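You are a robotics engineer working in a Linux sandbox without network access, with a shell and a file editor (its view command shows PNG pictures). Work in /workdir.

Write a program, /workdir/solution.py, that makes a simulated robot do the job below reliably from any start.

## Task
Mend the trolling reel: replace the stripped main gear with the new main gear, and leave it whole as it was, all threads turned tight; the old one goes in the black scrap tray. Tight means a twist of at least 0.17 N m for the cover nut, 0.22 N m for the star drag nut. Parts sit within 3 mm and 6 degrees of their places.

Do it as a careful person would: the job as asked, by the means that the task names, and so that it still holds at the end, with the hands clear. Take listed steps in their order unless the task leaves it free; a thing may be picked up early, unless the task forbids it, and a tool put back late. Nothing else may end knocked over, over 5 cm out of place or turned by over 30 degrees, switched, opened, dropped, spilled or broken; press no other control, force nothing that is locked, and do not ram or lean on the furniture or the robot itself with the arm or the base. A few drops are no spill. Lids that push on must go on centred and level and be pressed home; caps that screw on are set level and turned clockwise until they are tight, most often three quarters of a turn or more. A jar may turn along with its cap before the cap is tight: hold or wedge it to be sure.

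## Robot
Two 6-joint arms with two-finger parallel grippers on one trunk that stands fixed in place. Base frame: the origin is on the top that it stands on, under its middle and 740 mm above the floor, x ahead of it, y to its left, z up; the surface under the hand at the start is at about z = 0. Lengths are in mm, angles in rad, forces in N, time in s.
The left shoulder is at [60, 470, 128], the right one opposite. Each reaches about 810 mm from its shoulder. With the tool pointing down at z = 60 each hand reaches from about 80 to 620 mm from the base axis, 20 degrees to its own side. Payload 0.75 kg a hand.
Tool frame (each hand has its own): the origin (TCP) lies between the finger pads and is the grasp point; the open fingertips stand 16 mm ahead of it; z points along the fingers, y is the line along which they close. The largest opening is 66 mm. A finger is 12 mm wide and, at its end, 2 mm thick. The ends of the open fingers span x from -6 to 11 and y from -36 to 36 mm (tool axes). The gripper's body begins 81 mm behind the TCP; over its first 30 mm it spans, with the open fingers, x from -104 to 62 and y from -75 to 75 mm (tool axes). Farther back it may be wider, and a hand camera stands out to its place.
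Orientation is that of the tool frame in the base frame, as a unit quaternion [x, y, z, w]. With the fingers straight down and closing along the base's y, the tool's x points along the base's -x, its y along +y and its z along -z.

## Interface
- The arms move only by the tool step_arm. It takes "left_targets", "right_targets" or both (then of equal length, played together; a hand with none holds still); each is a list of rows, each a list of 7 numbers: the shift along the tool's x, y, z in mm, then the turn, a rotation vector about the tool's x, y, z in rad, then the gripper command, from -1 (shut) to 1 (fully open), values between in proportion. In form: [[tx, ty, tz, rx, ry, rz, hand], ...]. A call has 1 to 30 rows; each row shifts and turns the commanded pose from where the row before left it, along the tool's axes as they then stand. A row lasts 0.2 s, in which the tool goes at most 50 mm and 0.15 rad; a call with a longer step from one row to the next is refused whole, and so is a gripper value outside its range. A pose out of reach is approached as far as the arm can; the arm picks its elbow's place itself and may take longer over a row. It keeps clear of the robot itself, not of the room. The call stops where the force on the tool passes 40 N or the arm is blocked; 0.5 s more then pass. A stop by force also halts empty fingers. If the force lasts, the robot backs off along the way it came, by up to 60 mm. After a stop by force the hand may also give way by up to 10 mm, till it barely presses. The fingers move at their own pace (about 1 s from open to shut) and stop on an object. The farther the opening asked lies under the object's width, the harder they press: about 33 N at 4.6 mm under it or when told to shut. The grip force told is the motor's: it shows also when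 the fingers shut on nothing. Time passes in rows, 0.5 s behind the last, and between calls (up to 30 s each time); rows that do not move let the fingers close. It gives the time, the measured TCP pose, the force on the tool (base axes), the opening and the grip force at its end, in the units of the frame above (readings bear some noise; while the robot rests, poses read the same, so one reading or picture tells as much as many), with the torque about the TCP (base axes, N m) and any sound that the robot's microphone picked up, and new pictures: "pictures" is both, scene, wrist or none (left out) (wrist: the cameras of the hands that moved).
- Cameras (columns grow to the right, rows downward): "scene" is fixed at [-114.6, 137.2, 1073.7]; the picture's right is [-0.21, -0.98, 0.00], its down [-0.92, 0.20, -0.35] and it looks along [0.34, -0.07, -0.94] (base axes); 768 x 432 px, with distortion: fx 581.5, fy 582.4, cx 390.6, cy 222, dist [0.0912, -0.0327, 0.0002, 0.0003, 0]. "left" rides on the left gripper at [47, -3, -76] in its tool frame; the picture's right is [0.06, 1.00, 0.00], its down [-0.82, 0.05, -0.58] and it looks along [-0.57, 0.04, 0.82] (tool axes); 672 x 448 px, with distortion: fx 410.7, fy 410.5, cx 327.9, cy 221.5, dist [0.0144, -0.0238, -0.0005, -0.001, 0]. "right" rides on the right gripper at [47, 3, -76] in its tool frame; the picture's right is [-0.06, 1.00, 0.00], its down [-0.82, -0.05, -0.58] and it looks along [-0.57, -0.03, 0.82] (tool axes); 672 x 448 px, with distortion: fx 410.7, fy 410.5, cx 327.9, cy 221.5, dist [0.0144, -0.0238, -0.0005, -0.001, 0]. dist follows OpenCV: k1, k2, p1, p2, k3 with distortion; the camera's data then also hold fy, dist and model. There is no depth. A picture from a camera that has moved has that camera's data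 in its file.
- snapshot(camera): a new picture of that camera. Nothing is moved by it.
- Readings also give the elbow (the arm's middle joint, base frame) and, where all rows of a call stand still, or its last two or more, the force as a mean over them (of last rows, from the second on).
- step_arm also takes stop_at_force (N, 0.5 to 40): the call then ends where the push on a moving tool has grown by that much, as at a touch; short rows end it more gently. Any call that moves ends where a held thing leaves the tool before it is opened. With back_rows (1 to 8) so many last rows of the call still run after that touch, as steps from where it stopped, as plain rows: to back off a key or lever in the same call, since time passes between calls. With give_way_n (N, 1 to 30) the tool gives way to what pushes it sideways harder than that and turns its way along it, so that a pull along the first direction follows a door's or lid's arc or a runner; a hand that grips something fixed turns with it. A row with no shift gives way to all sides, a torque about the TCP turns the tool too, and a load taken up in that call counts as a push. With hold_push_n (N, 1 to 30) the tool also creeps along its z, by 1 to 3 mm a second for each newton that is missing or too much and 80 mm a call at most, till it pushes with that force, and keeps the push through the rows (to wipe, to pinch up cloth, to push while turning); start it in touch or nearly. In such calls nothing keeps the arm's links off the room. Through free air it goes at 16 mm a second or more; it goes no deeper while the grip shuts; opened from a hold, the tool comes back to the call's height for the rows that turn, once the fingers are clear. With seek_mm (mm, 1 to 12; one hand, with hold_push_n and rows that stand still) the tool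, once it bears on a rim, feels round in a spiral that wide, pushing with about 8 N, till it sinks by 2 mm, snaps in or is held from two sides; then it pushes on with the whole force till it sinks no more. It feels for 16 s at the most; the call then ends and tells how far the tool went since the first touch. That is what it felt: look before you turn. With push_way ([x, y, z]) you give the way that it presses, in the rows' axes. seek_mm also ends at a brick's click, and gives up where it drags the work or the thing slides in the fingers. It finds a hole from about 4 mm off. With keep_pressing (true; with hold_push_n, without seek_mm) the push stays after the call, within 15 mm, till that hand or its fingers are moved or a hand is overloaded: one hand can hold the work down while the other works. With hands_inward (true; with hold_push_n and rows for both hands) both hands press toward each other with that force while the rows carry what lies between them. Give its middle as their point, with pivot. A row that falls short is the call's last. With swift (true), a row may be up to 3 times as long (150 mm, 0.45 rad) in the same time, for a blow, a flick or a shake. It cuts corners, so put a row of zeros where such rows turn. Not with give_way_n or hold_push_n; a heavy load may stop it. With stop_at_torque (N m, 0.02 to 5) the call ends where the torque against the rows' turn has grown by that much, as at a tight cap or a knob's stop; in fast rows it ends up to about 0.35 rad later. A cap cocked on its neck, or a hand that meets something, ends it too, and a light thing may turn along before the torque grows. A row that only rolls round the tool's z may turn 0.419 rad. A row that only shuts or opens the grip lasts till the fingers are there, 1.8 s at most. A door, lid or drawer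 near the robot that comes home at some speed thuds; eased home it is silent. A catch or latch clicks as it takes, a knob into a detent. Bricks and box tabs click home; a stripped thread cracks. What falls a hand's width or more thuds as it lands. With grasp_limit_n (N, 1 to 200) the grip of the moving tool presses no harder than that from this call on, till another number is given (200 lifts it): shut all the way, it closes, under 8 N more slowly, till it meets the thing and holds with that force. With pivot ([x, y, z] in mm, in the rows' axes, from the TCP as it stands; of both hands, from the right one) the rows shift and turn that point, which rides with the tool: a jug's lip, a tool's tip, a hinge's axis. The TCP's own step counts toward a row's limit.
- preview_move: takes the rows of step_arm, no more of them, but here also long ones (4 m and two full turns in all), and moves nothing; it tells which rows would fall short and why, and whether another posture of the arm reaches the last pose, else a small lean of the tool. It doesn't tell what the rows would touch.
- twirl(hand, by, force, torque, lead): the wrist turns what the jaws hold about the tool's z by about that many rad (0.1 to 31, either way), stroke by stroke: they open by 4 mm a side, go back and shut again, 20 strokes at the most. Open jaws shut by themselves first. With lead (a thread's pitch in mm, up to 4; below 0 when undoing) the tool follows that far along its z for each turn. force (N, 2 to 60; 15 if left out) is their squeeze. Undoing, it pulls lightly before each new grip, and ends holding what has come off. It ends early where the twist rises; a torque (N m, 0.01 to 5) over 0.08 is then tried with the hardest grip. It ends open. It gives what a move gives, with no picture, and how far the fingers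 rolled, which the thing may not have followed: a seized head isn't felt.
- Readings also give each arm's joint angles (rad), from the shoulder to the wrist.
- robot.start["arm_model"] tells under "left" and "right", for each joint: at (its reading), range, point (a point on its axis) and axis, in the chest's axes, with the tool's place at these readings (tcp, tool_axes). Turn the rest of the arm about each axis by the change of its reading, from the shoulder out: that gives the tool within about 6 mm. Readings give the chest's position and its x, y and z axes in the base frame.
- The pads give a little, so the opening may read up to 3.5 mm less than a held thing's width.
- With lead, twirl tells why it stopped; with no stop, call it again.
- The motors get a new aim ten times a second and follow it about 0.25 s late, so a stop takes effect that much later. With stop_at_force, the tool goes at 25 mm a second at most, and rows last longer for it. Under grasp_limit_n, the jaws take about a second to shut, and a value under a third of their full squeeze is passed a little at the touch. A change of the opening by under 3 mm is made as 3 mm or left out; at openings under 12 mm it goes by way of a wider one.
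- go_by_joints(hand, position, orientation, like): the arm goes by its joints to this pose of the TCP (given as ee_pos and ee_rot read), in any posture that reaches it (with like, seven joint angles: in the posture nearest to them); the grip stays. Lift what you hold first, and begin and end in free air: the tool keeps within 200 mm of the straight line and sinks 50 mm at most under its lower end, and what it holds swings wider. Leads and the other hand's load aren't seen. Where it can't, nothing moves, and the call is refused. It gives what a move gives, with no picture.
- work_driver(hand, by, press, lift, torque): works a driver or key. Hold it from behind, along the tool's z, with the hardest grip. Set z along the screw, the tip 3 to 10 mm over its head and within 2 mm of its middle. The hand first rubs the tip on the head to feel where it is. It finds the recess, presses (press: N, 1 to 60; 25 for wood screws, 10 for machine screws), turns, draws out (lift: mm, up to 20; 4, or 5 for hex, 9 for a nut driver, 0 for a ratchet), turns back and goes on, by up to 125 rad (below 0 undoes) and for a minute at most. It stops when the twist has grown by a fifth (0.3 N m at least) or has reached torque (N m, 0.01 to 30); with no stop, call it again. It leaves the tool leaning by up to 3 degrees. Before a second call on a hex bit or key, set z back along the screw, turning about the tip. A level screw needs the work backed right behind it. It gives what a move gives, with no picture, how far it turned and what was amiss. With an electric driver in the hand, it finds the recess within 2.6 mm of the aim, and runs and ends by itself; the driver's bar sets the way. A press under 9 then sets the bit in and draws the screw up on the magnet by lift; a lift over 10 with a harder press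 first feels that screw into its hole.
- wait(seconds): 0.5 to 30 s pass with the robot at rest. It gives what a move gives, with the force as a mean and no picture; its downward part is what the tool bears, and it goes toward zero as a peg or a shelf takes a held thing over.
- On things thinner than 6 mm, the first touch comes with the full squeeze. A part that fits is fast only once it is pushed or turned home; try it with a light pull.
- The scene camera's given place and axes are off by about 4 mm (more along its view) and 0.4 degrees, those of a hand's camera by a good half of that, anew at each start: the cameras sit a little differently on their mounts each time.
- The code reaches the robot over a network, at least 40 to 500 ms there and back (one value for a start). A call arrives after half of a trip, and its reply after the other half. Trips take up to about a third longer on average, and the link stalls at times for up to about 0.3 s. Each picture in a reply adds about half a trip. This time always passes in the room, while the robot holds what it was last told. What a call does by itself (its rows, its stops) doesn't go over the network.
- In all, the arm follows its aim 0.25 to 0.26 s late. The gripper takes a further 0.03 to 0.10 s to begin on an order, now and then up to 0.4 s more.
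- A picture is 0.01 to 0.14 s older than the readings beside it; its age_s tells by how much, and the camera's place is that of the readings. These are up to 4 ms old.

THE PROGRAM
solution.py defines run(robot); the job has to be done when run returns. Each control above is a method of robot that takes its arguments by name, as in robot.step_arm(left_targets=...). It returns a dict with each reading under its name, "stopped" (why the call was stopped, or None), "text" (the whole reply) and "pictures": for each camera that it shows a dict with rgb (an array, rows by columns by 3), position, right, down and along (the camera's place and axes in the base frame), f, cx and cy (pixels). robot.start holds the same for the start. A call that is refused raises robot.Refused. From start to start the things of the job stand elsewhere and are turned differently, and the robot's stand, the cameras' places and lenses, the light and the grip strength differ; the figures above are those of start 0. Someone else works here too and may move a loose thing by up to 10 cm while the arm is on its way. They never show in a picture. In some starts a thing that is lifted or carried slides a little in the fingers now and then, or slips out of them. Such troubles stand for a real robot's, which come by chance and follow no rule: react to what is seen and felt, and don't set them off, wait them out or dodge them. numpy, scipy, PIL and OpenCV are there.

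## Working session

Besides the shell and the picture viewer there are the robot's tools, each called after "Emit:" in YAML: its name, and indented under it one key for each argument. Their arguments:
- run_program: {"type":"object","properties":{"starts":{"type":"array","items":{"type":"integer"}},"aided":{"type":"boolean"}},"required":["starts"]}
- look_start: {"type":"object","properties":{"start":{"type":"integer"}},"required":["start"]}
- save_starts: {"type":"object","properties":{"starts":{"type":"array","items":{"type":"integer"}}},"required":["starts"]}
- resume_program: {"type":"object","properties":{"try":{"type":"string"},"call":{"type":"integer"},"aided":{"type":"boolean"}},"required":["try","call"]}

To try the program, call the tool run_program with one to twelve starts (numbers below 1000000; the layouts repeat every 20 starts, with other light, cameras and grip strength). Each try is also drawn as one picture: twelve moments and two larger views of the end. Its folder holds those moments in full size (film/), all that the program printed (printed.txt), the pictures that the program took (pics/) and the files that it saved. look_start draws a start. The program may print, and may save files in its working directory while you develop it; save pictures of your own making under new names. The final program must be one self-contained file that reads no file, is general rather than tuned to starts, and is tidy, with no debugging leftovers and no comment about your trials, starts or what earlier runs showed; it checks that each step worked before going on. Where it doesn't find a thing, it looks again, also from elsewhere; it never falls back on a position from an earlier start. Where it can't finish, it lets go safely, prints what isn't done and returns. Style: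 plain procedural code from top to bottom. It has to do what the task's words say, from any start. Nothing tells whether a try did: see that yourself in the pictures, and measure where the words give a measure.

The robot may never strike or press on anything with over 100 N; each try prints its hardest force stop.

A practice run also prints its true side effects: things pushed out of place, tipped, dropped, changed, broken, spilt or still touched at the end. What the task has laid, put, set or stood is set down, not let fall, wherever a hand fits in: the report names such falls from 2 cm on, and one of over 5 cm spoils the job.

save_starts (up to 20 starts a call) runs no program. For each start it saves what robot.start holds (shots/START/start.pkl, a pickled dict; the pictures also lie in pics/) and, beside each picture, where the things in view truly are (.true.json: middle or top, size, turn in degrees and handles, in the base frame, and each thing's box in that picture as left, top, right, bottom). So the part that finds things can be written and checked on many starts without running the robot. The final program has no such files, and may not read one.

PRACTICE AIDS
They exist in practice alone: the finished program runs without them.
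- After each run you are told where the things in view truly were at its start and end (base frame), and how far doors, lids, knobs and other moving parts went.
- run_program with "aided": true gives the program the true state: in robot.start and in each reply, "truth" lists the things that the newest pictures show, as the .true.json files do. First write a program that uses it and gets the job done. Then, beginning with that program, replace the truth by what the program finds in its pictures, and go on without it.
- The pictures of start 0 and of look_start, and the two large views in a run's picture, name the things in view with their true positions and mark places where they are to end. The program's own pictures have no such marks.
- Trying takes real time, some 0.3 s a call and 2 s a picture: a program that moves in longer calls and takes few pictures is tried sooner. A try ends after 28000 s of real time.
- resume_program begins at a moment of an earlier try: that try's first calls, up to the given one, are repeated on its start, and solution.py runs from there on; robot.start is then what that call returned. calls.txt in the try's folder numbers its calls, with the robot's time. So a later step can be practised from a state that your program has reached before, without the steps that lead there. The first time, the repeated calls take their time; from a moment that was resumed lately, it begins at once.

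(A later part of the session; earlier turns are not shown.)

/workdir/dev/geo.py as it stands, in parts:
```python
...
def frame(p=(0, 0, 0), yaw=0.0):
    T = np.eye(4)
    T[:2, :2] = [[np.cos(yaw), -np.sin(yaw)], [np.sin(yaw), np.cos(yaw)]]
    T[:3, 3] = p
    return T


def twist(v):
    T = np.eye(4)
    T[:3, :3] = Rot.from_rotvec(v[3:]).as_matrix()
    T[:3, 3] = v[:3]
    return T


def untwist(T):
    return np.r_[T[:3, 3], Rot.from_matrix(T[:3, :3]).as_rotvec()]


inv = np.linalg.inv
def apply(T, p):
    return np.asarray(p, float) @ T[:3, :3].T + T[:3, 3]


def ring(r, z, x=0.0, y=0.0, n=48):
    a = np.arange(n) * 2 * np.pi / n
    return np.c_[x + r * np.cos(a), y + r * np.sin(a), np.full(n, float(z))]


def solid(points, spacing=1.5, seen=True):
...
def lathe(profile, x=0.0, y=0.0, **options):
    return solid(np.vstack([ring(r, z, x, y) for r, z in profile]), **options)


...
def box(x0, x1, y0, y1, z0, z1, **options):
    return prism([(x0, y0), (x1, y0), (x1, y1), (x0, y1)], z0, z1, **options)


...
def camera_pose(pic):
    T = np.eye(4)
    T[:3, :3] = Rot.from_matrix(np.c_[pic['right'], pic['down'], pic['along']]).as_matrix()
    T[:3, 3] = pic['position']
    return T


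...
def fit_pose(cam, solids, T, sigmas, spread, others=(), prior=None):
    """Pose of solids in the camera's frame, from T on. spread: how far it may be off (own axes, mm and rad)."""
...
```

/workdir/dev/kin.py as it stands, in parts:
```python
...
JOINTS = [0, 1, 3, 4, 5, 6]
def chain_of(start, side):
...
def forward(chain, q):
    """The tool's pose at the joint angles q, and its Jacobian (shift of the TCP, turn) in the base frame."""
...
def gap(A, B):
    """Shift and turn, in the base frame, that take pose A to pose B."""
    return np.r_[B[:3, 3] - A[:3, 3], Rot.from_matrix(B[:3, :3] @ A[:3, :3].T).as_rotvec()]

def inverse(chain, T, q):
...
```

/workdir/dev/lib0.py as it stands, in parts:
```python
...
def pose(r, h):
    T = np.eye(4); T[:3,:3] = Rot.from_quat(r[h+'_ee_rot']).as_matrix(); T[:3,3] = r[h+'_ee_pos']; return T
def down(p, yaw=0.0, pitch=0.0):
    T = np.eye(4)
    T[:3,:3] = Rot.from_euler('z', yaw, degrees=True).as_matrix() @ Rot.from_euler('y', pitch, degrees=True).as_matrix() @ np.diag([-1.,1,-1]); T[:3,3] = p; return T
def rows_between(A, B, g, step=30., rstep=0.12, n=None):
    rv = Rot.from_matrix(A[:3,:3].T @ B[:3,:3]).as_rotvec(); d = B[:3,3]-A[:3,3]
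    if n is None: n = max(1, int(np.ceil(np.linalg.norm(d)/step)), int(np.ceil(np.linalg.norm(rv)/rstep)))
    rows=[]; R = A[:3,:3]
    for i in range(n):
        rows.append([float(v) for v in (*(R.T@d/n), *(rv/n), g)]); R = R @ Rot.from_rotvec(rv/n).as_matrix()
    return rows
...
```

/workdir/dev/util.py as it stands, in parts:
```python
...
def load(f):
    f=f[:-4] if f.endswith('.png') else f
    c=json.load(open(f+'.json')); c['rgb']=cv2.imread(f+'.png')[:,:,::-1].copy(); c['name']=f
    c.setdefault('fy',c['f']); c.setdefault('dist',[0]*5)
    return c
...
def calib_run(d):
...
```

```bash
cd /workdir/dev; cat > t11.py <<'E'
from util import *
for st in (0,7):
    q0,log=pickle.load(open(f'../runs/005_start{st}/log.pkl','rb'))
    for j in range(6):
        L=log[41*j:41*j+40]
        print(st,j,' '.join(f'{(l[1][j]-q0[j])*1000:.0f}' for l in L))
print('cmd',' '.join(f'{(l[0][j]-q0[j])*1000:.0f}' for l in L)); print([l[4] for l in L[:5]])
E
python3 t11.py; cat ../runs/005_start0/printed.txt | head -30
```

```text
0 0 -1 -1 2 8 9 13 15 18 22 25 25 25 25 20 18 13 11 9 8 2 -1 -3 -6 -8 -13 -15 -15 -15 -15 -13 -10 -6 -3 1 1 6 8 9 13 16
0 1 12 12 16 18 21 23 26 30 32 35 37 39 39 39 37 37 37 37 37 35 32 28 28 23 19 11 11 9 9 9 9 9 9 11 14 23 23 25 28 32
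0 2 3 3 10 10 14 16 16 23 23 26 28 26 21 21 19 17 17 14 9 7 2 -5 -7 -11 -14 -19 -16 -14 -11 -7 -7 -4 -2 7 14 14 14 16 17 19
0 3 3 3 3 12 12 12 21 23 23 31 31 28 28 28 21 16 16 10 7 7 2 -2 -2 -7 -7 -9 -9 -9 -9 -9 -9 2 2 2 10 10 10 19 19 19
0 4 6 6 6 16 16 16 16 26 28 28 28 28 30 30 18 18 18 18 18 6 4 -3 -3 -5 -5 -7 -7 -7 -8 -8 -8 0 4 4 4 16 16 16 18 30
0 5 1 1 7 7 12 12 15 15 19 19 21 21 21 21 21 14 14 8 8 8 3 -4 -4 -11 -11 -11 -11 -11 -11 -11 -7 -7 -7 -4 -2 1 7 15 15 21
7 0 2 4 6 9 11 15 18 23 25 27 27 27 25 22 18 15 13 9 6 2 1 -3 -5 -8 -12 -15 -15 -15 -13 -8 -6 -5 -1 2 6 8 11 15 18 22
7 1 10 13 13 18 22 22 25 34 34 39 39 39 39 39 39 39 39 36 36 32 31 22 22 20 17 11 10 10 10 10 10 10 10 13 13 15 20 27 27 36
7 2 4 4 7 14 19 19 19 19 25 32 32 26 26 26 19 18 18 12 12 11 11 0 0 -2 -9 -9 -9 -9 -9 -9 -7 -5 7 12 12 12 14 18 18 21
7 3 0 0 0 14 14 14 14 21 26 26 26 26 24 24 16 16 16 16 5 5 5 -3 -3 -3 -12 -12 -12 -12 -7 -7 -7 -2 -2 3 3 9 14 14 19 21
7 4 1 1 8 8 8 17 17 17 29 36 34 32 25 24 20 20 13 13 13 13 1 1 -2 -2 -4 -16 -16 -16 -9 -9 -2 -2 -2 6 6 6 15 15 15 15
7 5 -2 7 7 7 14 14 17 17 19 26 26 26 19 19 19 12 12 12 7 7 0 0 -9 -9 -9 -16 -16 -16 -9 -9 -9 0 0 7 7 7 14 15 15 21
cmd 3 6 9 12 15 18 21 24 27 30 27 24 21 18 15 12 9 6 3 0 -3 -6 -9 -12 -15 -18 -15 -12 -9 -6 -3 0 3 6 9 12 15 18 21 24
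[191.7, 192.6, 193.6, 194.5, 195.4]
{'stopped': None, 'text': 'every row is in reach', 'every row is in reach': '', 'truth': [{'name': 'trolling reel', 'centre': [218.0, -14.0, 96.0], 'size': [200.0, 150.0, 191.0], 'yaw': -55.0, 'tilt': 0, 'foot_top_z': [0.0, 191.0]}, {'name': 'new main gear', 'centre': [213.0, 205.0, 13.0], 'size': [56.0, 56.0, 18.0], 'yaw': -97.0, 'tilt': 0, 'foot_top_z': [4.0, 22.0]}, {'name': 'side cover', 'centre': [219.0, -16.0, 117.0], 'size': [128.0, 104.0, 50.0], 'yaw': -55.0, 'tilt': 0, 'foot_top_z': [92.0, 142.0]}, {'name': 'reel crank', 'centre': [236.0, -38.0, 187.0], 'size': [112.0, 22.0, 35.0], 'yaw': -55.0, 'tilt': 0, 'foot_top_z': [170.0, 205.0]}, {'name': 'cover nut', 'centre': [213.0, -6.0, 142.0], 'size': [24.0, 24.0, 25.0], 'yaw': -55.0, 'tilt': 0, 'foot_top_z': [130.0, 155.0]}, {'name': 'star drag nut', 'centre': [236.0, -38.0, 164.0], 'size': [56.0, 49.0, 12.0], 'yaw': -55.0, 'tilt': 0, 'foot_top_z': [158.0, 170.0]}, {'name': 'crank cap', 'centre': [236.0, -38.0, 189.0], 'size': [19.0, 19.0, 18.0], 'yaw': -55.0, 'tilt': 0, 'foot_top_z': [180.0, 198.0]}, {'name': 'black scrap tray', 'top': [200.0, -279.0, 4.0], 'size': [132.0, 132.0], 'yaw': -89.0}, {'name': 'gear change leaflet', 'centre': [523.0, -143.0, 133.0], 'size': [420.0, 193.0, 265.0], 'yaw': -87.0, 'tilt': 0, 'foot_top_z': [0.0, 265.0]}, {'name': 'black scrap tray', 'centre': [200.0, -279.0, 15.0], 'size': [140.0, 140.0, 30.0], 'yaw': -89.0, 'tilt': 0, 'foot_top_z': [0.0, 30.0]}, {'name': 'decoy motor', 'centre': [530.0, 340.0, 27.0], 'size': [26.0, 26.0, 54.0], 'yaw': 102.0, 'tilt': 0, 'foot_top_z': [0.0, 54.0]}, {'name': 'white spares tray', 'centre': [213.0, 205.0, 8.0], 'size': [130.0, 130.0, 16.0], 'yaw': -97.0, 'tilt': 0, 'foot_top_z': [0.0, 16.0]}], 'pictures': {}}
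clock: 1.9
left_ee_pos: [300.4, 469.9, 325.2]
left_ee_rot: [0.0, 1.0, 0.0, -0.005]
left_wrist_force: [-1.3, -0.1, -1.3]
left_wrist_torque: [0.02, -0.19, 0.01]
left_grip_width: 65.9
left_finger_force: 0.1
left_joint angles: [0.002, -0.335, 0.0, 1.587, 0.0, 1.901, 0.0]
left_elbow: [18.2, 469.9, 431.1]
right_ee_pos: [199.6, -52.3, 244.1]
right_ee_rot: [-0.64, 0.768, -0.006, -0.009]
right_wrist_force: [-1.6, -5.9, -1.0]
right_wrist_torque: [-0.17, 0.0, -0.03]
right_grip_width: 65.9
right_finger_force: 0.0
right_joint angles: [1.248, 0.311, 0.0, 1.098, 0.0, 1.754, -0.141]
right_elbow: [106.9, -329.0, 395.0]
chest position: [0.2, 0.1, 128.0]
chest axes: [[1.0, 0.0, 0.0], [0.0, 1.0, 0.0], [0.0, 0.0, 1.0]]
```

```bash
cd /workdir/dev; cat > e5.py <<'E'
def run(robot):
    r = robot.start; h='right'; ch=chain_of(r,h); rng=np.random.default_rng(1)
    C=down((200,-50,260),100)
    r=robot.go_by_joints(hand=h,position=C[:3,3].tolist(),orientation=Rot.from_matrix(C[:3,:3]).as_quat().tolist(),like=r['right_joint angles'])
    qc=inverse(ch,C,np.array(r[h+'_joint angles'])[JOINTS])
    def to(qs):
        nonlocal C,qc,r
        rows=[]
        for q in qs:
            B=forward(ch,q)[0]; rows+=rows_between(C,B,1,n=1); C=B
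        r=robot.step_arm(right_targets=rows); qc=qs[-1]
        return inverse(ch,pose(r,h),qc)
    log={}
    amp=np.array([.008,.02,.012,.012,.012,.012])
    for mode in ('plain','dither1','dither2','dither3','back'):
        out=[]
        for k in range(8):
            T=down(np.array((200,-50,260))+rng.uniform(-25,25,3)*(1,1,.5),100+rng.uniform(-20,20)); qt=inverse(ch,T,qc)
            lag=np.array([0,-.012,-.003,0,0,0]); errs=[]
            q=to([qc+(qt+lag-qc)*s for s in np.linspace(0,1,8)[1:]]+[qt+lag])
            errs.append(np.r_[gap(T,forward(ch,q)[0]),q-qt])
            for it in range(5):
                c=qc+(qt-q)*(0.8 if it<2 else 0.6)
                if mode=='plain': path=[c,c]
                if mode=='dither1': path=[c+amp*(-1)**i*(1-i/12) for i in range(13)]
                if mode=='dither2': path=[c+amp*1.5*(-1)**i*(1-i/24) for i in range(25)]
                if mode=='dither3': path=[c+amp*(-1)**(i//2)*(1-(i//2)/8) for i in range(18)]
                if mode=='back': path=[c-np.array([.02,.03,.02,.02,.02,.02])*s for s in (.5,1,1,.75,.5,.25,0,0)]
                q=to(path); errs.append(np.r_[gap(T,forward(ch,q)[0]),q-qt])
            out.append(errs)
        out=np.array(out); log[mode]=out
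        print(mode,'xy',np.sqrt((out[:,:,:2]**2).sum(2).mean(0)),'z',np.sqrt((out[:,:,2]**2).mean(0)),'joints',np.sqrt((out[:,3:,6:]**2).mean((0,1)))*1000)
    pickle.dump(log,open('log.pkl','wb'))
E
cat > build.sh <<'E'
#!/bin/bash
cd /workdir/dev; cat "$@" | grep -v -E '^from (geo|kin|hand|util|m1|ctl|parts) import' > ../solution.py
E
chmod +x build.sh; ./build.sh geo.py kin.py lib0.py e5.py
```

```text
(no output)
```

Emit:
run_program:
  starts: [0,7]

```text
start 0: the program ran to its end; ended at 784 s after 241 calls; force stops 0; side effects: none; picture: runs/006_start0/film.png
truly, at the start (base frame, mm): trolling reel middle [218.0, -14.0, 96.0], turned -55.0 degrees; new main gear middle [213.0, 205.0, 13.0], turned -97.0 degrees; side cover middle [219.0, -16.0, 117.0], turned -55.0 degrees; reel crank middle [236.0, -38.0, 187.0], turned -55.0 degrees; cover nut middle [213.0, -6.0, 142.0], turned -55.0 degrees; star drag nut middle [236.0, -38.0, 164.0], turned -55.0 degrees; crank cap middle [236.0, -38.0, 189.0], turned -55.0 degrees; black scrap tray top [200.0, -279.0, 4.0], turned -89.0 degrees; gear change leaflet middle [523.0, -143.0, 133.0], turned -87.0 degrees; black scrap tray middle [200.0, -279.0, 15.0], turned -89.0 degrees; decoy motor middle [530.0, 340.0, 27.0], turned 102.0 degrees; white spares tray middle [213.0, 205.0, 8.0], turned -97.0 degrees
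truly, at the end (base frame, mm): trolling reel middle [218.0, -14.0, 96.0], turned -55.0 degrees; new main gear middle [213.0, 205.0, 13.0], turned -97.0 degrees; side cover middle [219.0, -16.0, 117.0], turned -55.0 degrees; spacer sleeve middle [236.0, -38.0, 150.0], turned -55.0 degrees; reel crank middle [236.0, -38.0, 187.0], turned -55.0 degrees; cover nut middle [213.0, -6.0, 142.0], turned -55.0 degrees; star drag nut middle [236.0, -38.0, 164.0], turned -55.0 degrees; crank cap middle [236.0, -38.0, 189.0], turned -55.0 degrees; black scrap tray top [200.0, -279.0, 4.0], turned -89.0 degrees; black scrap tray middle [200.0, -279.0, 15.0], turned -89.0 degrees; white spares tray middle [213.0, 205.0, 8.0], turned -97.0 degrees; gear change leaflet middle [523.0, -143.0, 133.0], turned -87.0 degrees; decoy motor middle [530.0, 340.0, 27.0], turned 102.0 degrees
plain xy [2.44 0.91 0.59 0.74 1.04 1.15] z [4.66 2.28 1.15 0.74 0.77 1.2 ] joints [1.14 4.32 5.68 2.12 4.63 3.44]
dither1 xy [2.33 1.97 1.45 0.69 0.8  0.95] z [5.5  3.39 2.18 1.87 2.23 1.29] joints [1.63 3.2  4.92 1.46 3.41 3.39]
dither2 xy [2.71 1.92 0.88 0.69 0.77 0.83] z [5.54 3.12 1.4  1.91 1.22 1.72] joints [1.09 2.85 5.05 1.58 3.98 2.98]
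dither3 xy [3.59 2.19 0.78 0.84 1.16 1.21] z [8.03 4.02 1.03 1.82 1.95 1.29] joints [1.89 3.03 4.71 1.65 3.38 2.23]
back xy [3.43 2.89 0.9  0.79 0.85 0.72] z [7.18 6.07 2.35 1.15 1.35 1.3 ] joints [1.51 3.62 5.61 2.07 4.36 2.6 ]

start 7: the program ran to its end; ended at 768 s after 241 calls; force stops 0; side effects: none; picture: runs/006_start7/film.png
truly, at the start (base frame, mm): trolling reel middle [174.0, 7.0, 96.0], turned -75.0 degrees; new main gear middle [141.0, 279.0, 13.0], turned -59.0 degrees; side cover middle [175.0, 5.0, 117.0], turned -75.0 degrees; spacer sleeve middle [182.0, -22.0, 150.0], turned -75.0 degrees; reel crank middle [182.0, -22.0, 187.0], turned -75.0 degrees; cover nut middle [171.0, 17.0, 142.0], turned -75.0 degrees; star drag nut middle [182.0, -22.0, 164.0], turned -75.0 degrees; crank cap middle [182.0, -22.0, 189.0], turned -75.0 degrees; black scrap tray top [143.0, -233.0, 4.0], turned -89.0 degrees; gear change leaflet middle [468.0, -102.0, 133.0], turned -93.0 degrees; black scrap tray middle [143.0, -233.0, 15.0], turned -89.0 degrees; decoy motor middle [480.0, 390.0, 27.0], turned 102.0 degrees; white spares tray middle [141.0, 279.0, 8.0], turned -59.0 degrees
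truly, at the end (base frame, mm): trolling reel middle [174.0, 7.0, 96.0], turned -75.0 degrees; new main gear middle [141.0, 279.0, 13.0], turned -59.0 degrees; side cover middle [175.0, 5.0, 117.0], turned -75.0 degrees; spacer sleeve middle [182.0, -22.0, 150.0], turned -75.0 degrees; reel crank middle [182.0, -22.0, 187.0], turned -75.0 degrees; cover nut middle [171.0, 17.0, 142.0], turned -75.0 degrees; star drag nut middle [182.0, -22.0, 164.0], turned -75.0 degrees; crank cap middle [182.0, -22.0, 189.0], turned -75.0 degrees; black scrap tray top [143.0, -233.0, 4.0], turned -89.0 degrees; black scrap tray middle [143.0, -233.0, 15.0], turned -89.0 degrees; gear change leaflet middle [468.0, -102.0, 133.0], turned -93.0 degrees; decoy motor middle [480.0, 390.0, 27.0], turned 102.0 degrees; white spares tray middle [141.0, 279.0, 8.0], turned -59.0 degrees
plain xy [2.38 0.75 0.88 1.13 1.39 1.17] z [4.66 1.61 0.79 0.64 1.35 1.55] joints [1.56 4.52 5.11 2.77 4.73 3.53]
dither1 xy [2.32 1.31 1.47 0.99 0.9  0.82] z [4.75 2.71 1.98 3.22 1.05 1.19] joints [1.29 2.96 5.58 1.77 4.88 3.06]
dither2 xy [2.62 2.47 1.11 1.02 0.95 1.19] z [6.17 4.57 1.44 2.11 2.   1.59] joints [1.54 3.36 3.14 1.65 4.03 2.87]
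dither3 xy [3.49 1.89 1.17 0.93 1.24 1.  ] z [4.31 3.56 1.61 1.17 1.83 1.79] joints [1.35 3.56 4.84 2.06 3.47 3.33]
back xy [3.43 2.02 1.   0.82 0.97 1.09] z [3.57 7.09 1.5  1.43 1.17 1.04] joints [1.89 3.54 5.95 2.99 4.6  2.96]
```

```bash
cd /workdir/dev; cat > t12.py <<'E'
from util import *
from kin import *
st0=pickle.load(open('../shots/0/start.pkl','rb')); ch=chain_of(st0,'right')
for st in (0,7):
    q0,log=pickle.load(open(f'../runs/005_start{st}/log.pkl','rb'))
    lag=np.array([l[0]-l[1] for l in log]); J=forward(ch,q0)[1]
    tau=np.array([J.T@np.r_[np.array(l[2])/1000,l[3]] for l in log])
    for j in range(6):
        A=np.c_[np.ones(len(lag)),lag[:,j]]; x=np.linalg.lstsq(A,tau[:,j],rcond=None)[0]
        print(st,j,x,'res',(A@x-tau[:,j]).std().round(3),'tau sd',tau[:,j].std().round(3),'lag sd',lag[:,j].std().round(4))
    if st==0:
        for j in (1,2,4):
            print(j,(lag[41*j:41*j+40,j]*1000).round().astype(int)); print(tau[41*j:41*j+40,j].round(1))
E
python3 t12.py
```

```text
0 0 [  0.01 -15.91] res 0.235 tau sd 0.237 lag sd 0.0019
0 1 [ -0.18 -16.64] res 0.489 tau sd 0.502 lag sd 0.0067
0 2 [ -0.04 -73.24] res 1.165 tau sd 1.203 lag sd 0.0041
0 3 [ -0.06 -14.45] res 0.112 tau sd 0.117 lag sd 0.0024
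0 4 [ -0.23 -66.06] res 0.796 tau sd 0.827 lag sd 0.0034
0 5 [ 0.01 -0.63] res 0.021 tau sd 0.021 lag sd 0.0027
1 [ -9  -6  -7  -6  -6  -5  -5  -6  -5  -5 -10 -15 -18 -21 -22 -25 -28 -31 -34 -35 -35 -34 -37 -35 -34 -29 -26 -21 -18 -15 -12  -9  -6  -5  -5 -11  -8  -7  -7  -8]
[-0.6 -0.4  0.1 -0.4 -0.4 -0.7 -0.1  0.3 -0.1 -0.1  0.5 -0.2 -0.3  0.1  1.1 -0.2  0.6  1.3  1.1  0.2  0.3  0.2  0.3  0.3 -0.1 -0.3 -0.7 -0.1  0.6  0.8  1.3 -0.   0.2
  0.2 -0.1  0.  -0.2  0.2 -0.7  0.1]
2 [ 0  3 -1  2  1  2  5  1  4  4 -1 -2  0 -3 -4 -5 -8 -8 -6 -7 -5 -1 -2 -1 -1  1  1  2  2  1  4  4  5 -1 -5 -2  1  2  4  5]
[-1.2 -2.4 -0.7 -1.7 -2.4 -1.3 -2.1 -1.2 -2.  -2.1 -0.2  1.3  0.5  0.4  1.6 -0.2 -1.2  1.   1.4  0.7  1.1  1.5  0.4  0.8  1.5  0.8 -2.3 -0.2 -2.2 -2.1 -1.3  0.  -2.
 -2.1  0.7  0.5 -1.4 -1.6 -1.  -2. ]
4 [ -3   0   3  -4  -1   2   5  -2  -1   2  -1  -4  -9 -12  -3  -6  -9 -12 -15  -6  -7  -3  -6  -7 -10 -11  -8  -5  -1   2   5   0  -1   2   5  -4  -1   2   3  -6]
[-0.2 -0.1 -1.2  0.2  0.2 -0.2 -1.3  0.2  0.2  0.1 -0.3  0.8  0.7  1.4 -0.6 -0.2  1.2  1.5  1.1 -0.6  0.2 -0.5  0.3  0.2  0.2  0.8  0.8 -0.3 -1.1 -1.2 -1.2  0.8  0.3
 -0.2 -0.8  0.2  0.2 -1.2 -0.9  1.2]
7 0 [  0.02 -17.98] res 0.242 tau sd 0.244 lag sd 0.0015
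7 1 [ -0.31 -25.66] res 0.462 tau sd 0.494 lag sd 0.0068
7 2 [ -0.16 -42.82] res 1.092 tau sd 1.109 lag sd 0.0045
7 3 [ -0.02 -15.33] res 0.113 tau sd 0.119 lag sd 0.0023
7 4 [ -0.17 -68.06] res 0.763 tau sd 0.802 lag sd 0.0036
7 5 [-0.   0.1] res 0.022 tau sd 0.022 lag sd 0.0022
```

```bash
cd /workdir/dev; cat > t13.py <<'E'
from bundle import *
from kin import *
from scipy.optimize import least_squares
HE=pickle.load(open('handeye.pkl','rb')); P,poses=pickle.load(open('poses2.pkl','rb'))
print({k:round(v,1) for k,v in P.items()})
D=[]
for st in (0,5,9,14):
    log,cs=calib_run(f'../runs/004_start{st}')
    t=[t for t in log[0]['truth'] if t['name']=='trolling reel'][0]; R0=np.r_[t['centre'][:2],np.radians(t['yaw'])]
    ch=chain_of(log[0],'right'); X,Xi=HE[st,'right']
    read=[camera_pose(cs[i])@inv(X) for i in range(23)]
    D.append((ch,R0,[inverse(ch,T,cs[i]['q']) for i,T in enumerate(read)],[inv(poses[st,i])@Xi for i in range(23)]))
    print(untwist(inv(X)@Xi)*[1,1,1,57.3,57.3,57.3], untwist(Xi))
def res(x,sag):
    out=[x[:3]*.1,x[3:6]*57.3*.3]
    for k,(ch,R0,qs,obs) in enumerate(D):
        y=x[6+15*k:21+15*k]; R=frame((R0[0]+y[0],R0[1]+y[1],0),R0[2]+y[2])
        for q,o in zip(qs,obs):
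            dq=y[3:9]+sag*y[9:15]*(-forward(ch,q)[1][2])/400
            out.append(gap(forward(ch,q+dq)[0]@twist(x[:6]),R@o)*[1,1,1,172,172,172])
        out+=[y[:2],y[2:3]*57.3,y[3:9]*5,y[9:]*10]
    return np.concatenate(out)
for sag in (0,1):
    s=least_squares(res,np.zeros(66),args=(sag,),x_scale='jac'); x=s.x
    print(sag,s.cost,'tool',x[:3],np.degrees(x[3:6]))
    for k in range(4): y=x[6+15*k:21+15*k]; print('  ',y[:2],np.degrees(y[2:9]),np.degrees(y[9:]))
E
python3 t13.py; cat bundle.py | head -45
```

```text
{'bc': np.float64(0.8), 'bh': np.float64(21.1), 'kx0': np.float64(-88.0), 'kx1': np.float64(-69.0), 'ky': np.float64(25.7), 'kz': np.float64(71.1), 'r1': np.float64(52.2), 'r2': np.float64(36.2), 'pz': np.float64(84.5), 'lr': np.float64(51.4), 'lz': np.float64(31.7), 'sr': 42, 'cz': np.float64(129.9), 'br': np.float64(20.9), 'bz': np.float64(141.9), 'nr0': np.float64(7.6), 'nz': np.float64(144.9), 'cr': np.float64(9.5), 'cz1': np.float64(194.4), 'cr2': np.float64(9.2), 'cz2': np.float64(196.5), 'k0': np.float64(8.6), 'k1': np.float64(10.0), 'kz1': np.float64(184.7), 'kz2': np.float64(201.9), 'k2': np.float64(7.1), 'kz3': np.float64(205.9), 'kx': np.float64(46.5), 'az0': np.float64(170.9), 'az1': np.float64(179.6), 'ar': np.float64(11.2), 'ae': np.float64(7.1), 'ax': np.float64(48.2), 's0': np.float64(5.6), 's1x': np.float64(26.1), 's1': np.float64(3.3), 's2x': np.float64(28.0), 's2': np.float64(0.1), 'sz0': np.float64(159.8), 'sz1': np.float64(169.2)}
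[ -6.08 -59.42 162.49 -44.58 -47.36 149.78] [ 2.85 -6.19 91.06  0.47  0.5  -1.58]
[ -8.01 -59.05 163.19 -44.57 -47.39 149.64] [ 1.73 -7.63 91.36  0.47  0.5  -1.58]
[ -3.39 -56.4  161.23 -44.57 -47.42 149.79] [ 1.08 -3.28 88.14  0.47  0.5  -1.57]
[ -4.03 -60.98 162.38 -44.61 -47.35 149.84] [ 3.62 -3.83 91.87  0.47  0.5  -1.58]
0 52.676674019059 tool [ 1.44 -0.08 -3.08] [-0.05 -0.22 -0.23]
   [0.19 0.28] [ 0.73  1.01  0.76 -0.6  -2.34  0.22 -0.72] [-0. -0.  0.  0.  0. -0.]
   [-0.37 -0.82] [-1.18 -0.67  0.05  0.52 -0.72  1.16 -0.88] [-0. -0.  0. -0. -0. -0.]
   [0.22 1.11] [ 0.16 -0.29 -0.3   0.23  1.78 -0.92 -0.96] [-0.  0. -0. -0.  0. -0.]
   [-0.26 -0.73] [ 0.22  0.6   0.25  0.1  -1.85  0.23 -1.33] [0. 0. 0. 0. 0. 0.]
1 46.45302642550322 tool [ 1.4  -0.08 -2.56] [-0.03 -0.25 -0.23]
   [0.15 0.18] [ 0.71  1.01  1.02 -0.39 -2.32  0.35 -0.68] [ 0.   -0.26 -0.41  2.93  0.23 -0.  ]
   [-0.31 -0.56] [-1.18 -0.68  0.22  0.16 -0.71  1.28 -0.89] [ 0.   -0.14  0.26  0.31  0.74  0.  ]
   [0.2  1.01] [ 0.15 -0.3  -0.45 -0.14  1.79 -0.82 -0.95] [ 0.    0.14  0.37  1.32  0.76 -0.  ]
   [-0.18 -0.54] [ 0.24  0.6   0.37 -0.55 -1.84  0.36 -1.34] [-0.   -0.06  0.63  0.95  1.02 -0.01]
from util import *
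from scipy.spatial import cKDTree
def bundle(model,P,free,views,poses,spread,sigmas,psd=3.0,verbose=True):
    """model(P)->dict name->solids. views: list of dict(cam, items=[(names,posekey,pre,post)], others=[(solids,T)]); item pose in cam = pre@poses[key]@post"""
    P=dict(P); P0=dict(P); keys=list(poses); prior={k:poses[k].copy() for k in keys}
    nf=len(free); N=nf+6*len(keys); ix={k:nf+6*i for i,k in enumerate(keys)}
    for sigma in sigmas:
        M=model(P); pert=[]
        for f in free:
            Q=dict(P); Q[f]+=0.004; pert.append(model(Q))
        disp={}
        for name in M:
            e=np.vstack([s['edges'] for s in M[name]]); D=np.zeros((len(e),nf,3))
            for j,Mp in enumerate(pert):
                e2=np.vstack([s['edges'] for s in Mp[name]])
                if e2.shape==e.shape and np.allclose(e2,e,atol=1e-9): continue
                d,i=cKDTree(e2[:,:3]).query(e[:,:3]); D[:,j]=np.where((d<0.05)[:,None],(e2[i,:3]-e[:,:3])/0.004,0)
            disp[name]=(cKDTree(e[:,:3]),D) if len(e) else None
        H=np.zeros((N,N)); b=np.zeros(N); scores=[]; sq=[]
        for v in views:
            cam=v['cam']; its=[(n,k,pre@poses[k]@post,post) for names,k,pre,post in v['items'] for n in names]
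            ws=ss=0
            for i,(n,k,T,post) in enumerate(its):
                if disp[n] is None: continue
                oth=[(M[a],Tb) for j,(a,_,Tb,_) in enumerate(its) if j!=i]+list(v.get('others',()))
                own,step=visible_edges(cam,M[n],T,oth)
                if len(own)<2: continue
                p=apply(T,own); uv,normal,miss,w,share=edge_misses(cam,p,step@T[:3,:3].T,sigma)
                g=pixel_jacobian(cam,p,normal)@T[:3,:3]
                Jd=np.einsum('ijk,ik->ij',disp[n][1][disp[n][0].query(own)[1]],g)
                g2=g@post[:3,:3].T; J=np.c_[Jd,g2,np.cross(apply(post,own),g2)]
                cols=np.r_[np.arange(nf),ix[k]+np.arange(6)]; Jw=J.T*(w/max(sigma,1.)**2)
                H[np.ix_(cols,cols)]+=Jw@J; b[cols]+=Jw@miss; ws+=w.sum(); ss+=share.sum(); sq.append(((w*miss**2).sum(),w.sum()))
            v['score']=ws/(ss+1e-9); scores.append(v['score'])
        for j,f in enumerate(free): H[j,j]+=1/psd**2; b[j]-=(P[f]-P0[f])/psd**2
        for k in keys:
            s=1/np.square(spread(k) if callable(spread) else spread); i=ix[k]; H[i:i+6,i:i+6]+=np.diag(s); b[i:i+6]-=s*untwist(inv(prior[k])@poses[k])
        x=np.linalg.solve(H,b)
        for j,f in enumerate(free): P[f]+=x[j]
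        for k in keys: poses[k]=poses[k]@twist(x[ix[k]:ix[k]+6])
        sq=np.sum(sq,0)
        if verbose: print(sigma,'score %.3f min %.2f rms %.2f'%(np.mean(scores),np.min(scores),np.sqrt(sq[0]/sq[1])),flush=True)
    sd=np.sqrt(np.diag(np.linalg.inv(H)))
    if verbose: print(', '.join(f'{f}={P[f]:.2f}({sd[j]:.2f})' for j,f in enumerate(free)))
    return P
```

```bash
cd /workdir/dev; cat > hand.py <<'E'
from geo import *

def finger(s):
    tip = [(x, s * y, 16.0) for x in (-0.3, 9.7) for y in (-0.1, 1.47)]
    edge = solid(tip + [(15.8, s * 2.75, -12.35), (-10.65, s * 2.75, -12.35), (15.2, s * 14.1, -12.35), (-8.6, s * 14.1, -12.35)], 1.0)
    e = edge['edges']
    edge['edges'] = e[(e[:, 2] > -11) & ~((e[:, 0] > 8.4) & (e[:, 2] < 15) & (np.abs(e[:, 4]) < 0.2 * np.abs(e[:, 5])))]
    blade = solid([(x, s * y, 16.6) for x in (-1.0, 10.4) for y in (-0.6, 2.2)]
                  + [(31.4, s * 6, -55), (-26.6, s * 6, -55), (25.4, s * 34, -55), (-22.6, s * 34, -55)], seen=False)
    root = solid([(x, s * y, z) for x, z in ((32.4, -52), (37.4, -59), (37.4, -72), (11.4, -72), (11.4, -52)) for y in (4, 27)], seen=False)
    return [edge], [blade, root]

FINGERS = {s: finger(s) for s in (1, -1)}

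def finger_items(T, width):
    return [(FINGERS[s][1], T @ frame((0, s * width / 2, 0))) for s in (1, -1)]

def fingertips(width):
    out = []
    for s in (1, -1):
        piece = dict(FINGERS[s][0][0], planes=None)
        piece['edges'] = piece['edges'] + np.r_[0, s * width / 2, np.zeros(11)]
        out.append(piece)
    return out
E
cat > parts.py <<'E'
from geo import *

def egg(z, grow=0.0):
    return np.vstack([ring(52.2 + grow, z, -40, n=64), ring(36.2 + grow, z, 0, n=64)])

def knob(x):
    return lathe([(8.6, 10), (10, 14.7), (10, 31.9), (7.1, 35.9)], x)

STAR_ARM = [(x, s * y, z) for x, y in ((0, 5.6), (26.1, 3.3), (28, 0.1)) for s in (1, -1) for z in (1.8, 11.2)]
SHAPES = dict(
    body=[box(-130, 70, -75, 75, 0, 21.1, spacing=3), box(-118, -99, -25.7, 25.7, 21.1, 71.1, spacing=3),
          solid(np.vstack([egg(84.5), egg(92)]), spacing=2), lathe([(51.4, 21.1), (51.4, 31.7)], -40), lathe([(42, 31.7), (42, 84.5)], -40, seen=False)],
    cover=[solid(np.vstack([egg(0), egg(38)]), spacing=2), lathe([(21, 38), (21, 50)])],
    nut=[lathe([(7.6, 0), (7.6, 15)]), lathe([(12, 15), (12, 25)])],
    sleeve=[lathe([(9, 0), (9, 16)])],
    star=[solid(apply(frame(yaw=k * np.pi / 3), STAR_ARM)) for k in range(6)],
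    crank=[knob(46.5), knob(-46.5), solid(np.vstack([ring(r, z, x) for z in (0.9, 9.6) for r, x in ((11.2, 0), (7.1, 48.2), (7.1, -48.2))]))],
    cap=[lathe([(9.5, 0), (9.5, 14.4), (9.2, 16.5), (2, 18)])])
SEATS = dict(body=(0, 0, 0), cover=(0, 0, 92), nut=(-40, 0, 130), sleeve=(0, 0, 142), star=(0, 0, 158), crank=(0, 0, 170), cap=(0, 0, 180))
E
cat > ctl.py <<'E'
from geo import *
from kin import *
from hand import *
from parts import *

DOWN = np.diag([-1.0, 1, -1, 1])
OPEN = 66.0


def down(p, heading):
    return frame(p, heading) @ DOWN


def reading(reply, side):
    T = np.eye(4)
    T[:3, :3], T[:3, 3] = Rot.from_quat(reply[side + '_ee_rot']).as_matrix(), reply[side + '_ee_pos']
    return T


def note(arm, reply):
    side = arm['side']
    arm['read'] = reading(reply, side)
    arm['q'] = inverse(arm['chain'], arm['read'], np.array(reply[side + '_joint angles'])[JOINTS])
    arm['width'], arm['squeeze'] = reply[side + '_grip_width'], reply[side + '_finger_force']
    arm['force'], arm['torque'] = np.array(reply[side + '_wrist_force']), np.array(reply[side + '_wrist_torque'])
    arm['stopped'], arm['text'] = reply['stopped'], reply['text']


def new_arm(robot, side):
    arm = dict(side=side, chain=chain_of(robot.start, side), errors=np.zeros(12), grip=OPEN, looks=[])
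    note(arm, robot.start)
    arm['aim'] = arm['read']
    cam = dict(robot.start['pictures'][side])
    given = inv(camera_pose(cam)) @ arm['read']
    tool, score, _ = fit_pose(cam, fingertips(arm['width']), given, [16, 12, 10, 8, 6, 4, 3, 2, 1.5, 1, 1], [3, 3, 3, .003, .003, .003])
    arm['mount'], arm['given mount'] = inv(tool), inv(given)
    return arm


def true_pose(arm, q=None, errors=None):
    errors = arm['errors'] if errors is None else errors
    return forward(arm['chain'], (arm['q'] if q is None else q) + errors[:6])[0] @ twist(errors[6:])


def as_read(arm, T):
    """The pose that the motors read when the tool truly is at T."""
    q = inverse(arm['chain'], T @ inv(twist(arm['errors'][6:])), arm['q'] + arm['errors'][:6])
    return forward(arm['chain'], q - arm['errors'][:6])[0]


def shifted(T, step):
    out = T.copy()
    out[:3, :3] = Rot.from_rotvec(step[3:]).as_matrix() @ T[:3, :3]
    out[:3, 3] += step[:3]
    return out


def play(robot, arm, aims, **options):
    """Sends the commanded poses as rows."""
    rows, last = [], arm['aim']
    for T in aims:
        rows.append([float(v) for v in (*untwist(inv(last) @ T), np.clip(arm['grip'] / 33 - 1, -1, 1))])
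        last = T
    for k in range(0, len(rows), 30):
        reply = robot.step_arm(**{arm['side'] + '_targets': rows[k:k + 30]}, **options)
        note(arm, reply)
        if reply['stopped'] or 'out of reach' in reply['text']:
            last = arm['read']
            break
    arm['aim'] = last
    return reply


def line(A, B, pace):
    step = gap(A, B)
    n = int(max(np.linalg.norm(step[:3]) / pace, np.linalg.norm(step[3:]) / 0.14)) + 1
    return [shifted(A, step * k / n) for k in range(1, n + 1)]


def move(robot, arm, T, within=None, pace=35):
    goal = as_read(arm, T)
    play(robot, arm, line(arm['aim'], shifted(goal, np.r_[0, 0, 3, 0, 0, 0]), pace))
    for _ in range(6 if within else 0):
        miss = gap(arm['read'], goal)
        if np.linalg.norm(miss[:2]) < within and abs(miss[2]) < 1.5 * within:
            break
        play(robot, arm, [shifted(arm['aim'], miss * (.8, .8, .8, .6, .6, .6))] * 2)


def set_grip(robot, arm, width, **options):
    arm['grip'] = width
    play(robot, arm, [arm['aim']], **options)


def look(robot, arm):
    cam = dict(robot.snapshot(camera=arm['side'])['pictures'][arm['side']])
    cam['q'] = inverse(arm['chain'], camera_pose(cam) @ inv(arm['given mount']), arm['q'])
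    cam['T'] = true_pose(arm, cam['q']) @ arm['mount']
    cam['hand'] = finger_items(inv(arm['mount']), arm['width'])
    return cam


def placed(solids, T):
    out = []
    for s in solids:
        e, R = s['edges'], T[:3, :3]
        s = dict(s, points=apply(T, s['points']), edges=np.c_[apply(T, e[:, :3]), e[:, 3:6] @ R.T, e[:, 6:9] @ R.T, e[:, 9:12] @ R.T, e[:, 12]])
        if s['planes'] is not None:
            normals = s['planes'][:, :3] @ R.T
            s.update(planes=np.c_[normals, s['planes'][:, 3] - normals @ T[:3, 3]], middle=apply(T, s['middle']))
        out.append(s)
    return out


def reel_shape(job):
    return [s for name, T in job['on reel'].items() for s in placed(SHAPES[name], T)]


def learn(job, arm):
    """Fits the arm's joint and tool errors, and the reel's place, to all looks at the reel."""
    prior = np.r_[[0.025] * 6, .5, .5, 3, .004, .004, .004]
    reel = job['reel']

    def misses(x):
        R = reel @ frame((x[12], x[13], 0), x[14])
        out = [x[:12] / prior, x[12:] / (30, 30, .3)]
        for q, seen, root in arm['looks']:
            out.append(root @ untwist(inv(seen) @ inv(true_pose(arm, q, x[:12]) @ arm['mount']) @ R))
        return np.concatenate(out)

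    x = np.r_[arm['errors'], 0, 0, 0]
    for _ in range(2):
        r = misses(x)
        J = np.transpose([(misses(x + 1e-4 * d) - r) / 1e-4 for d in np.eye(15)])
        x -= np.linalg.lstsq(J, r, rcond=None)[0]
    arm['errors'], job['reel'] = x[:12], reel @ frame((x[12], x[13], 0), x[14])


def see_reel(robot, job, arm, sigmas=(6, 6, 4, 3, 3, 2, 2, 1.5, 1.5), held=()):
    cam = look(robot, arm)
    top = frame((0, 0, 150))
    seen, score, H = fit_pose(cam, placed(reel_shape(job), inv(top)), inv(cam['T']) @ job['reel'] @ top, sigmas, [8, 8, 8, .05, .05, .05], cam['hand'] + list(held))
    before = untwist(inv(inv(cam['T']) @ job['reel'] @ top) @ seen)
    if score > 0.55:
        lever = np.eye(6)
        lever[0, 4], lever[1, 3] = 150, -150
        root = np.linalg.cholesky(inv(inv(H) + np.diag(np.square([.35, .35, .35, .002, .002, .002])))).T @ lever
        arm['looks'].append((cam['q'], seen @ inv(top), root))
        learn(job, arm)
    cam['T'] = true_pose(arm, cam['q']) @ arm['mount']
    cam['reel'] = seen @ inv(top)
    after = untwist(inv(inv(cam['T']) @ job['reel'] @ top) @ seen)
    dbg('see', round(score, 2), before * (1, 1, 1, 57, 57, 57), after * (1, 1, 1, 57, 57, 57))
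    keep(cam, job, arm)
    return cam
E
cat > harness.py <<'E'
import pickle, glob, os, time
np.set_printoptions(precision=2, suppress=True, linewidth=200)
DEV = dict(calls=0, shots=0, reply=None)
def dbg(*a):
    with open('log.txt', 'a') as f: print(f"[{DEV['calls']}]", *a, file=f)
def keep(cam, job, arm, tag=''):
    pickle.dump(dict(cam={k: v for k, v in cam.items() if k not in ('edge', 'hand')}, reel=job.get('reel'), on=dict(job.get('on reel', {})), width=arm['width'], mount=arm['mount'], side=arm['side'], tag=tag,
                     truth=DEV['reply'].get('truth')), open(f"cam_{DEV['calls']:03d}.pkl", 'wb'))
def truth(name):
    for t in DEV['truths'].values():
        if t['name'] == name: return t
class Counting:
    def __init__(s, robot): s._r = robot; s.start = robot.start; s.Refused = robot.Refused; s._see(robot.start)
    def _see(s, r):
        DEV['reply'] = r
        if 'clock' in r: DEV['key'] = f"{r['clock']}_{r['right_ee_pos'][0]}_{r['right_ee_pos'][2]}"
        for t in r.get('truth') or (): 
            if 'centre' in t: DEV.setdefault('truths', {})[t['name']] = t
    def __getattr__(s, n):
        def f(**k):
            r = getattr(s._r, n)(**k); DEV['calls'] += 1; s._see(r); return r
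        return f
def checkpoint(job, name):
    pickle.dump((job, DEV['calls'], DEV.get('truths')), open(f"ck_{DEV['key']}.pkl", 'wb')); dbg('== checkpoint', name, 'call', DEV['calls'])
    print('ck', name, DEV['calls'])
def resumed(robot):
    if robot.start['clock'] > 0:
        f = sorted(glob.glob(f"/workdir/runs/*/ck_{DEV['key']}.pkl"))[-1]
        job, DEV['calls'], DEV['truths'] = pickle.load(open(f, 'rb')); return job
def state(tag, job, arm):
    T = inv(job['reel']) @ true_pose(arm)
    extra = [l for l in arm['text'].split('\n') if not l.startswith(('left_', 'right_', 'chest', 'clock', 'truth'))]
    dbg(tag, 'tcp', T[:3, 3], 'z', T[:3, 2] * 57.3, 'lag', gap(arm['read'], arm['aim']) * (1, 1, 1, 57, 57, 57), 'w', arm['width'], arm['squeeze'], 'F', arm['force'], arm['torque'], 'roll', round(arm['q'][5], 2), extra)
E
cat > x1.py <<'E'
def at(job, p, turn=0.0):
    return job['reel'] @ down(p, np.pi + turn)

def run(robot):
    robot = Counting(robot)
    t = truth('trolling reel')
    job = {'reel': frame((*t['centre'][:2], 0), np.radians(t['yaw'])) @ frame((30, 0, 0)), 'on reel': {n: frame(p) for n, p in SEATS.items()}}
    arm = job['right'] = new_arm(robot, 'right'); job['left'] = new_arm(robot, 'left')
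    wide = [14,14,12,10,10,8,8,6,6,4,4,3,3,2,2]
    for p, turn in (((10, -40, 262), -0.9), ((20, 0, 255), 0), ((10, 20, 255), 0.7), ((0, 0, 232), 0)):
        move(robot, arm, at(job, p, turn), within=3)
        see_reel(robot, job, arm, wide)
    dbg(np.degrees(arm['errors'][:6]), arm['errors'][6:9], job['reel'][:2, 3])
    set_grip(robot, arm, 34)
    move(robot, arm, at(job, (0, 0, 220)), within=.7); state('above', job, arm)
    see_reel(robot, job, arm)
    move(robot, arm, at(job, (0, 0, 199)), within=.7, pace=8); state('at', job, arm)
    see_reel(robot, job, arm)
    checkpoint(job, 'at cap')
    set_grip(robot, arm, 0); state('gripped', job, arm)
    keep(look(robot, arm), job, arm)
    for k in range(10):
        play(robot, arm, line(arm['aim'], shifted(arm['aim'], np.r_[0, 0, 4, 0, 0, 0]), 2)); state('pull', job, arm)
    keep(look(robot, arm), job, arm)
    checkpoint(job, 'pulled')
E
./build.sh geo.py kin.py hand.py parts.py ctl.py harness.py x1.py
```

```text
(no output)
```

Emit:
run_program:
  starts: [0]
  aided: true

```text
start 0: the program ran to its end; ended at 42 s after 34 calls; force stops 0; side effects: troll cap is still touched; picture: runs/007_start0/film.png
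truly, at the start (base frame, mm): trolling reel middle [218.0, -14.0, 96.0], turned -55.0 degrees; new main gear middle [213.0, 205.0, 13.0], turned -97.0 degrees; side cover middle [219.0, -16.0, 117.0], turned -55.0 degrees; reel crank middle [236.0, -38.0, 187.0], turned -55.0 degrees; cover nut middle [213.0, -6.0, 142.0], turned -55.0 degrees; star drag nut middle [236.0, -38.0, 164.0], turned -55.0 degrees; crank cap middle [236.0, -38.0, 189.0], turned -55.0 degrees; black scrap tray top [200.0, -279.0, 4.0], turned -89.0 degrees; gear change leaflet middle [523.0, -143.0, 133.0], turned -87.0 degrees; black scrap tray middle [200.0, -279.0, 15.0], turned -89.0 degrees; decoy motor middle [530.0, 340.0, 27.0], turned 102.0 degrees; white spares tray middle [213.0, 205.0, 8.0], turned -97.0 degrees
truly, at the end (base frame, mm): trolling reel middle [218.0, -14.0, 96.0], turned -55.0 degrees; new main gear middle [213.0, 205.0, 13.0], turned -97.0 degrees; side cover middle [219.0, -16.0, 117.0], turned -55.0 degrees; reel crank middle [235.0, -39.0, 187.0], turned -55.0 degrees; cover nut middle [212.0, -6.0, 142.0], turned -55.0 degrees; star drag nut middle [235.0, -39.0, 164.0], turned -55.0 degrees; crank cap middle [235.0, -40.0, 238.0], turned -56.0 degrees; black scrap tray top [200.0, -279.0, 4.0], turned -89.0 degrees; black scrap tray middle [200.0, -279.0, 15.0], turned -89.0 degrees; gear change leaflet middle [523.0, -143.0, 133.0], turned -87.0 degrees; white spares tray middle [213.0, 205.0, 8.0], turned -97.0 degrees; decoy motor middle [530.0, 340.0, 27.0], turned 102.0 degrees
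ck at cap 21
ck pulled 34
```

```bash
cd /workdir; cat $(ls -d runs/* | tail -1)/log.txt
```

```text
[2] see 0.8 [-2.38 -4.04 -1.42 -1.37  1.98 -0.91] [-0.    0.   -0.01 -0.01  0.02 -0.  ]
[4] see 0.8 [-0.24  0.06 -0.51  0.37  0.1   0.02] [-0.09 -0.08 -0.22  0.09  0.03  0.  ]
[6] see 0.78 [ 0.44  0.73  0.54  0.35 -0.21  0.07] [ 0.11  0.13  0.14  0.12 -0.05  0.05]
[9] see 0.81 [ 0.2  -0.42 -0.01 -0.02  0.31  0.07] [ 0.1  -0.21  0.02 -0.02  0.25  0.06]
[9] [ 0.    0.24 -0.48 -2.45  0.72  0.01] [ 0.15 -0.14 -0.25] [242.65 -45.09]
[13] above tcp [ -0.18   0.06 219.48] z [  0.32  -0.21 -57.3 ] lag [-0.6  -1.17  9.46  1.28 -0.08 -0.1 ] w 33.9 0.1 F [2.2 5.7 0. ] [-0.12  0.06  0.01] roll -0.99 ["right joints allow a turn about the tool's z of: [4.014, -1.92]"]
[14] see 0.81 [-0.32 -0.32  0.28 -0.    0.2   0.02] [-0.26 -0.22  0.22 -0.    0.16  0.02]
[20] at tcp [  0.07   0.21 199.08] z [ -0.04  -0.18 -57.3 ] lag [-0.14 -0.92 11.95  1.56 -0.34 -0.23] w 33.9 0.0 F [ 0.7  2.7 -1.8] [ 0.12 -0.04 -0.04] roll -1.0 ["right joints allow a turn about the tool's z of: [4.014, -1.92]"]
[21] see 0.8 [-0.39  0.01  0.12 -0.03  0.04  0.1 ] [-0.26 -0.05  0.08 -0.03  0.04  0.08]
[21] == checkpoint at cap call 21
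[22] gripped tcp [  0.31   0.66 199.64] z [ -0.14   0.02 -57.3 ] lag [-0.64 -1.12 11.35  1.36 -0.24 -0.22] w 17.6 33.5 F [ 3.   6.7 -0.4] [-0.05  0.02 -0.02] roll -1.0 ["right joints allow a turn about the tool's z of: [4.014, -1.92]"]
[24] pull tcp [  0.5    0.41 204.04] z [ -0.19   0.12 -57.3 ] lag [-0.54 -0.82 10.95  1.26 -0.18 -0.27] w 17.6 33.5 F [-0.2 -0.7 -3.6] [ 0.22 -0.06 -0.03] roll -1.0 ["right joints allow a turn about the tool's z of: [4.014, -1.92]", 'heard: pop']
[25] pull tcp [  0.61   0.21 208.14] z [ -0.2    0.12 -57.3 ] lag [-0.44 -0.62 10.85  1.26 -0.18 -0.27] w 17.6 32.8 F [-0.3  0.1 -3.8] [ 0.2  -0.07  0.02] roll -1.0 ["right joints allow a turn about the tool's z of: [4.014, -1.92]"]
[26] pull tcp [  0.86   0.03 212.14] z [ -0.25   0.22 -57.3 ] lag [-0.44 -0.32 10.85  1.16 -0.13 -0.27] w 17.6 32.5 F [-0.7 -0.9 -3.6] [ 0.2  -0.08 -0.01] roll -1.0 ["right joints allow a turn about the tool's z of: [4.014, -1.92]"]
[27] pull tcp [  0.82   0.16 218.24] z [ -0.31   0.32 -57.3 ] lag [-0.54 -0.42  8.75  1.06 -0.07 -0.27] w 17.6 32.7 F [-0.1 -1.3 -3.9] [ 0.19 -0.09 -0.02] roll -1.0 ["right joints allow a turn about the tool's z of: [4.014, -1.92]"]
[28] pull tcp [  0.95  -0.18 221.95] z [ -0.27   0.48 -57.3 ] lag [-0.34 -0.12  9.05  1.01  0.08 -0.36] w 17.6 33.1 F [-1.4 -2.1 -4.8] [ 0.19 -0.08  0.  ] roll -1.0 ["right joints allow a turn about the tool's z of: [4.014, -1.92]"]
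[29] pull tcp [  1.08  -0.17 227.63] z [ -0.42   0.52 -57.3 ] lag [-0.44 -0.02  7.35  0.86  0.04 -0.36] w 17.6 33.0 F [-1.5 -3.5 -3.5] [ 0.2  -0.1   0.01] roll -1.0 ["right joints allow a turn about the tool's z of: [4.014, -1.92]"]
[30] pull tcp [  1.32  -0.36 233.63] z [ -0.54   0.72 -57.29] lag [-0.44  0.28  5.35  0.66  0.14 -0.36] w 17.6 33.3 F [-2.9 -4.2 -3.6] [ 0.2  -0.11  0.  ] roll -1.0 ["right joints allow a turn about the tool's z of: [4.014, -1.92]"]
[31] pull tcp [  1.34  -0.51 238.53] z [ -0.65   0.92 -57.29] lag [-0.34  0.38  4.45  0.46  0.25 -0.25] w 17.6 33.4 F [-2.5 -6.  -4.8] [ 0.21 -0.1   0.01] roll -1.0 ["right joints allow a turn about the tool's z of: [4.014, -1.92]"]
[32] pull tcp [  1.66  -0.75 243.72] z [ -0.71   1.02 -57.29] lag [-0.34  0.78  3.25  0.36  0.3  -0.25] w 17.6 33.3 F [-1.9 -7.6 -4.2] [ 0.18 -0.09  0.01] roll -1.0 ["right joints allow a turn about the tool's z of: [4.014, -1.92]"]
[33] pull tcp [  1.57  -0.71 248.92] z [ -0.82   1.22 -57.28] lag [-0.34  0.68  2.05  0.15  0.41 -0.19] w 17.6 32.5 F [-3.9 -7.9 -5.4] [ 0.18 -0.12 -0.02] roll -1.0 ["right joints allow a turn about the tool's z of: [4.014, -1.92]"]
[34] == checkpoint pulled call 34
```

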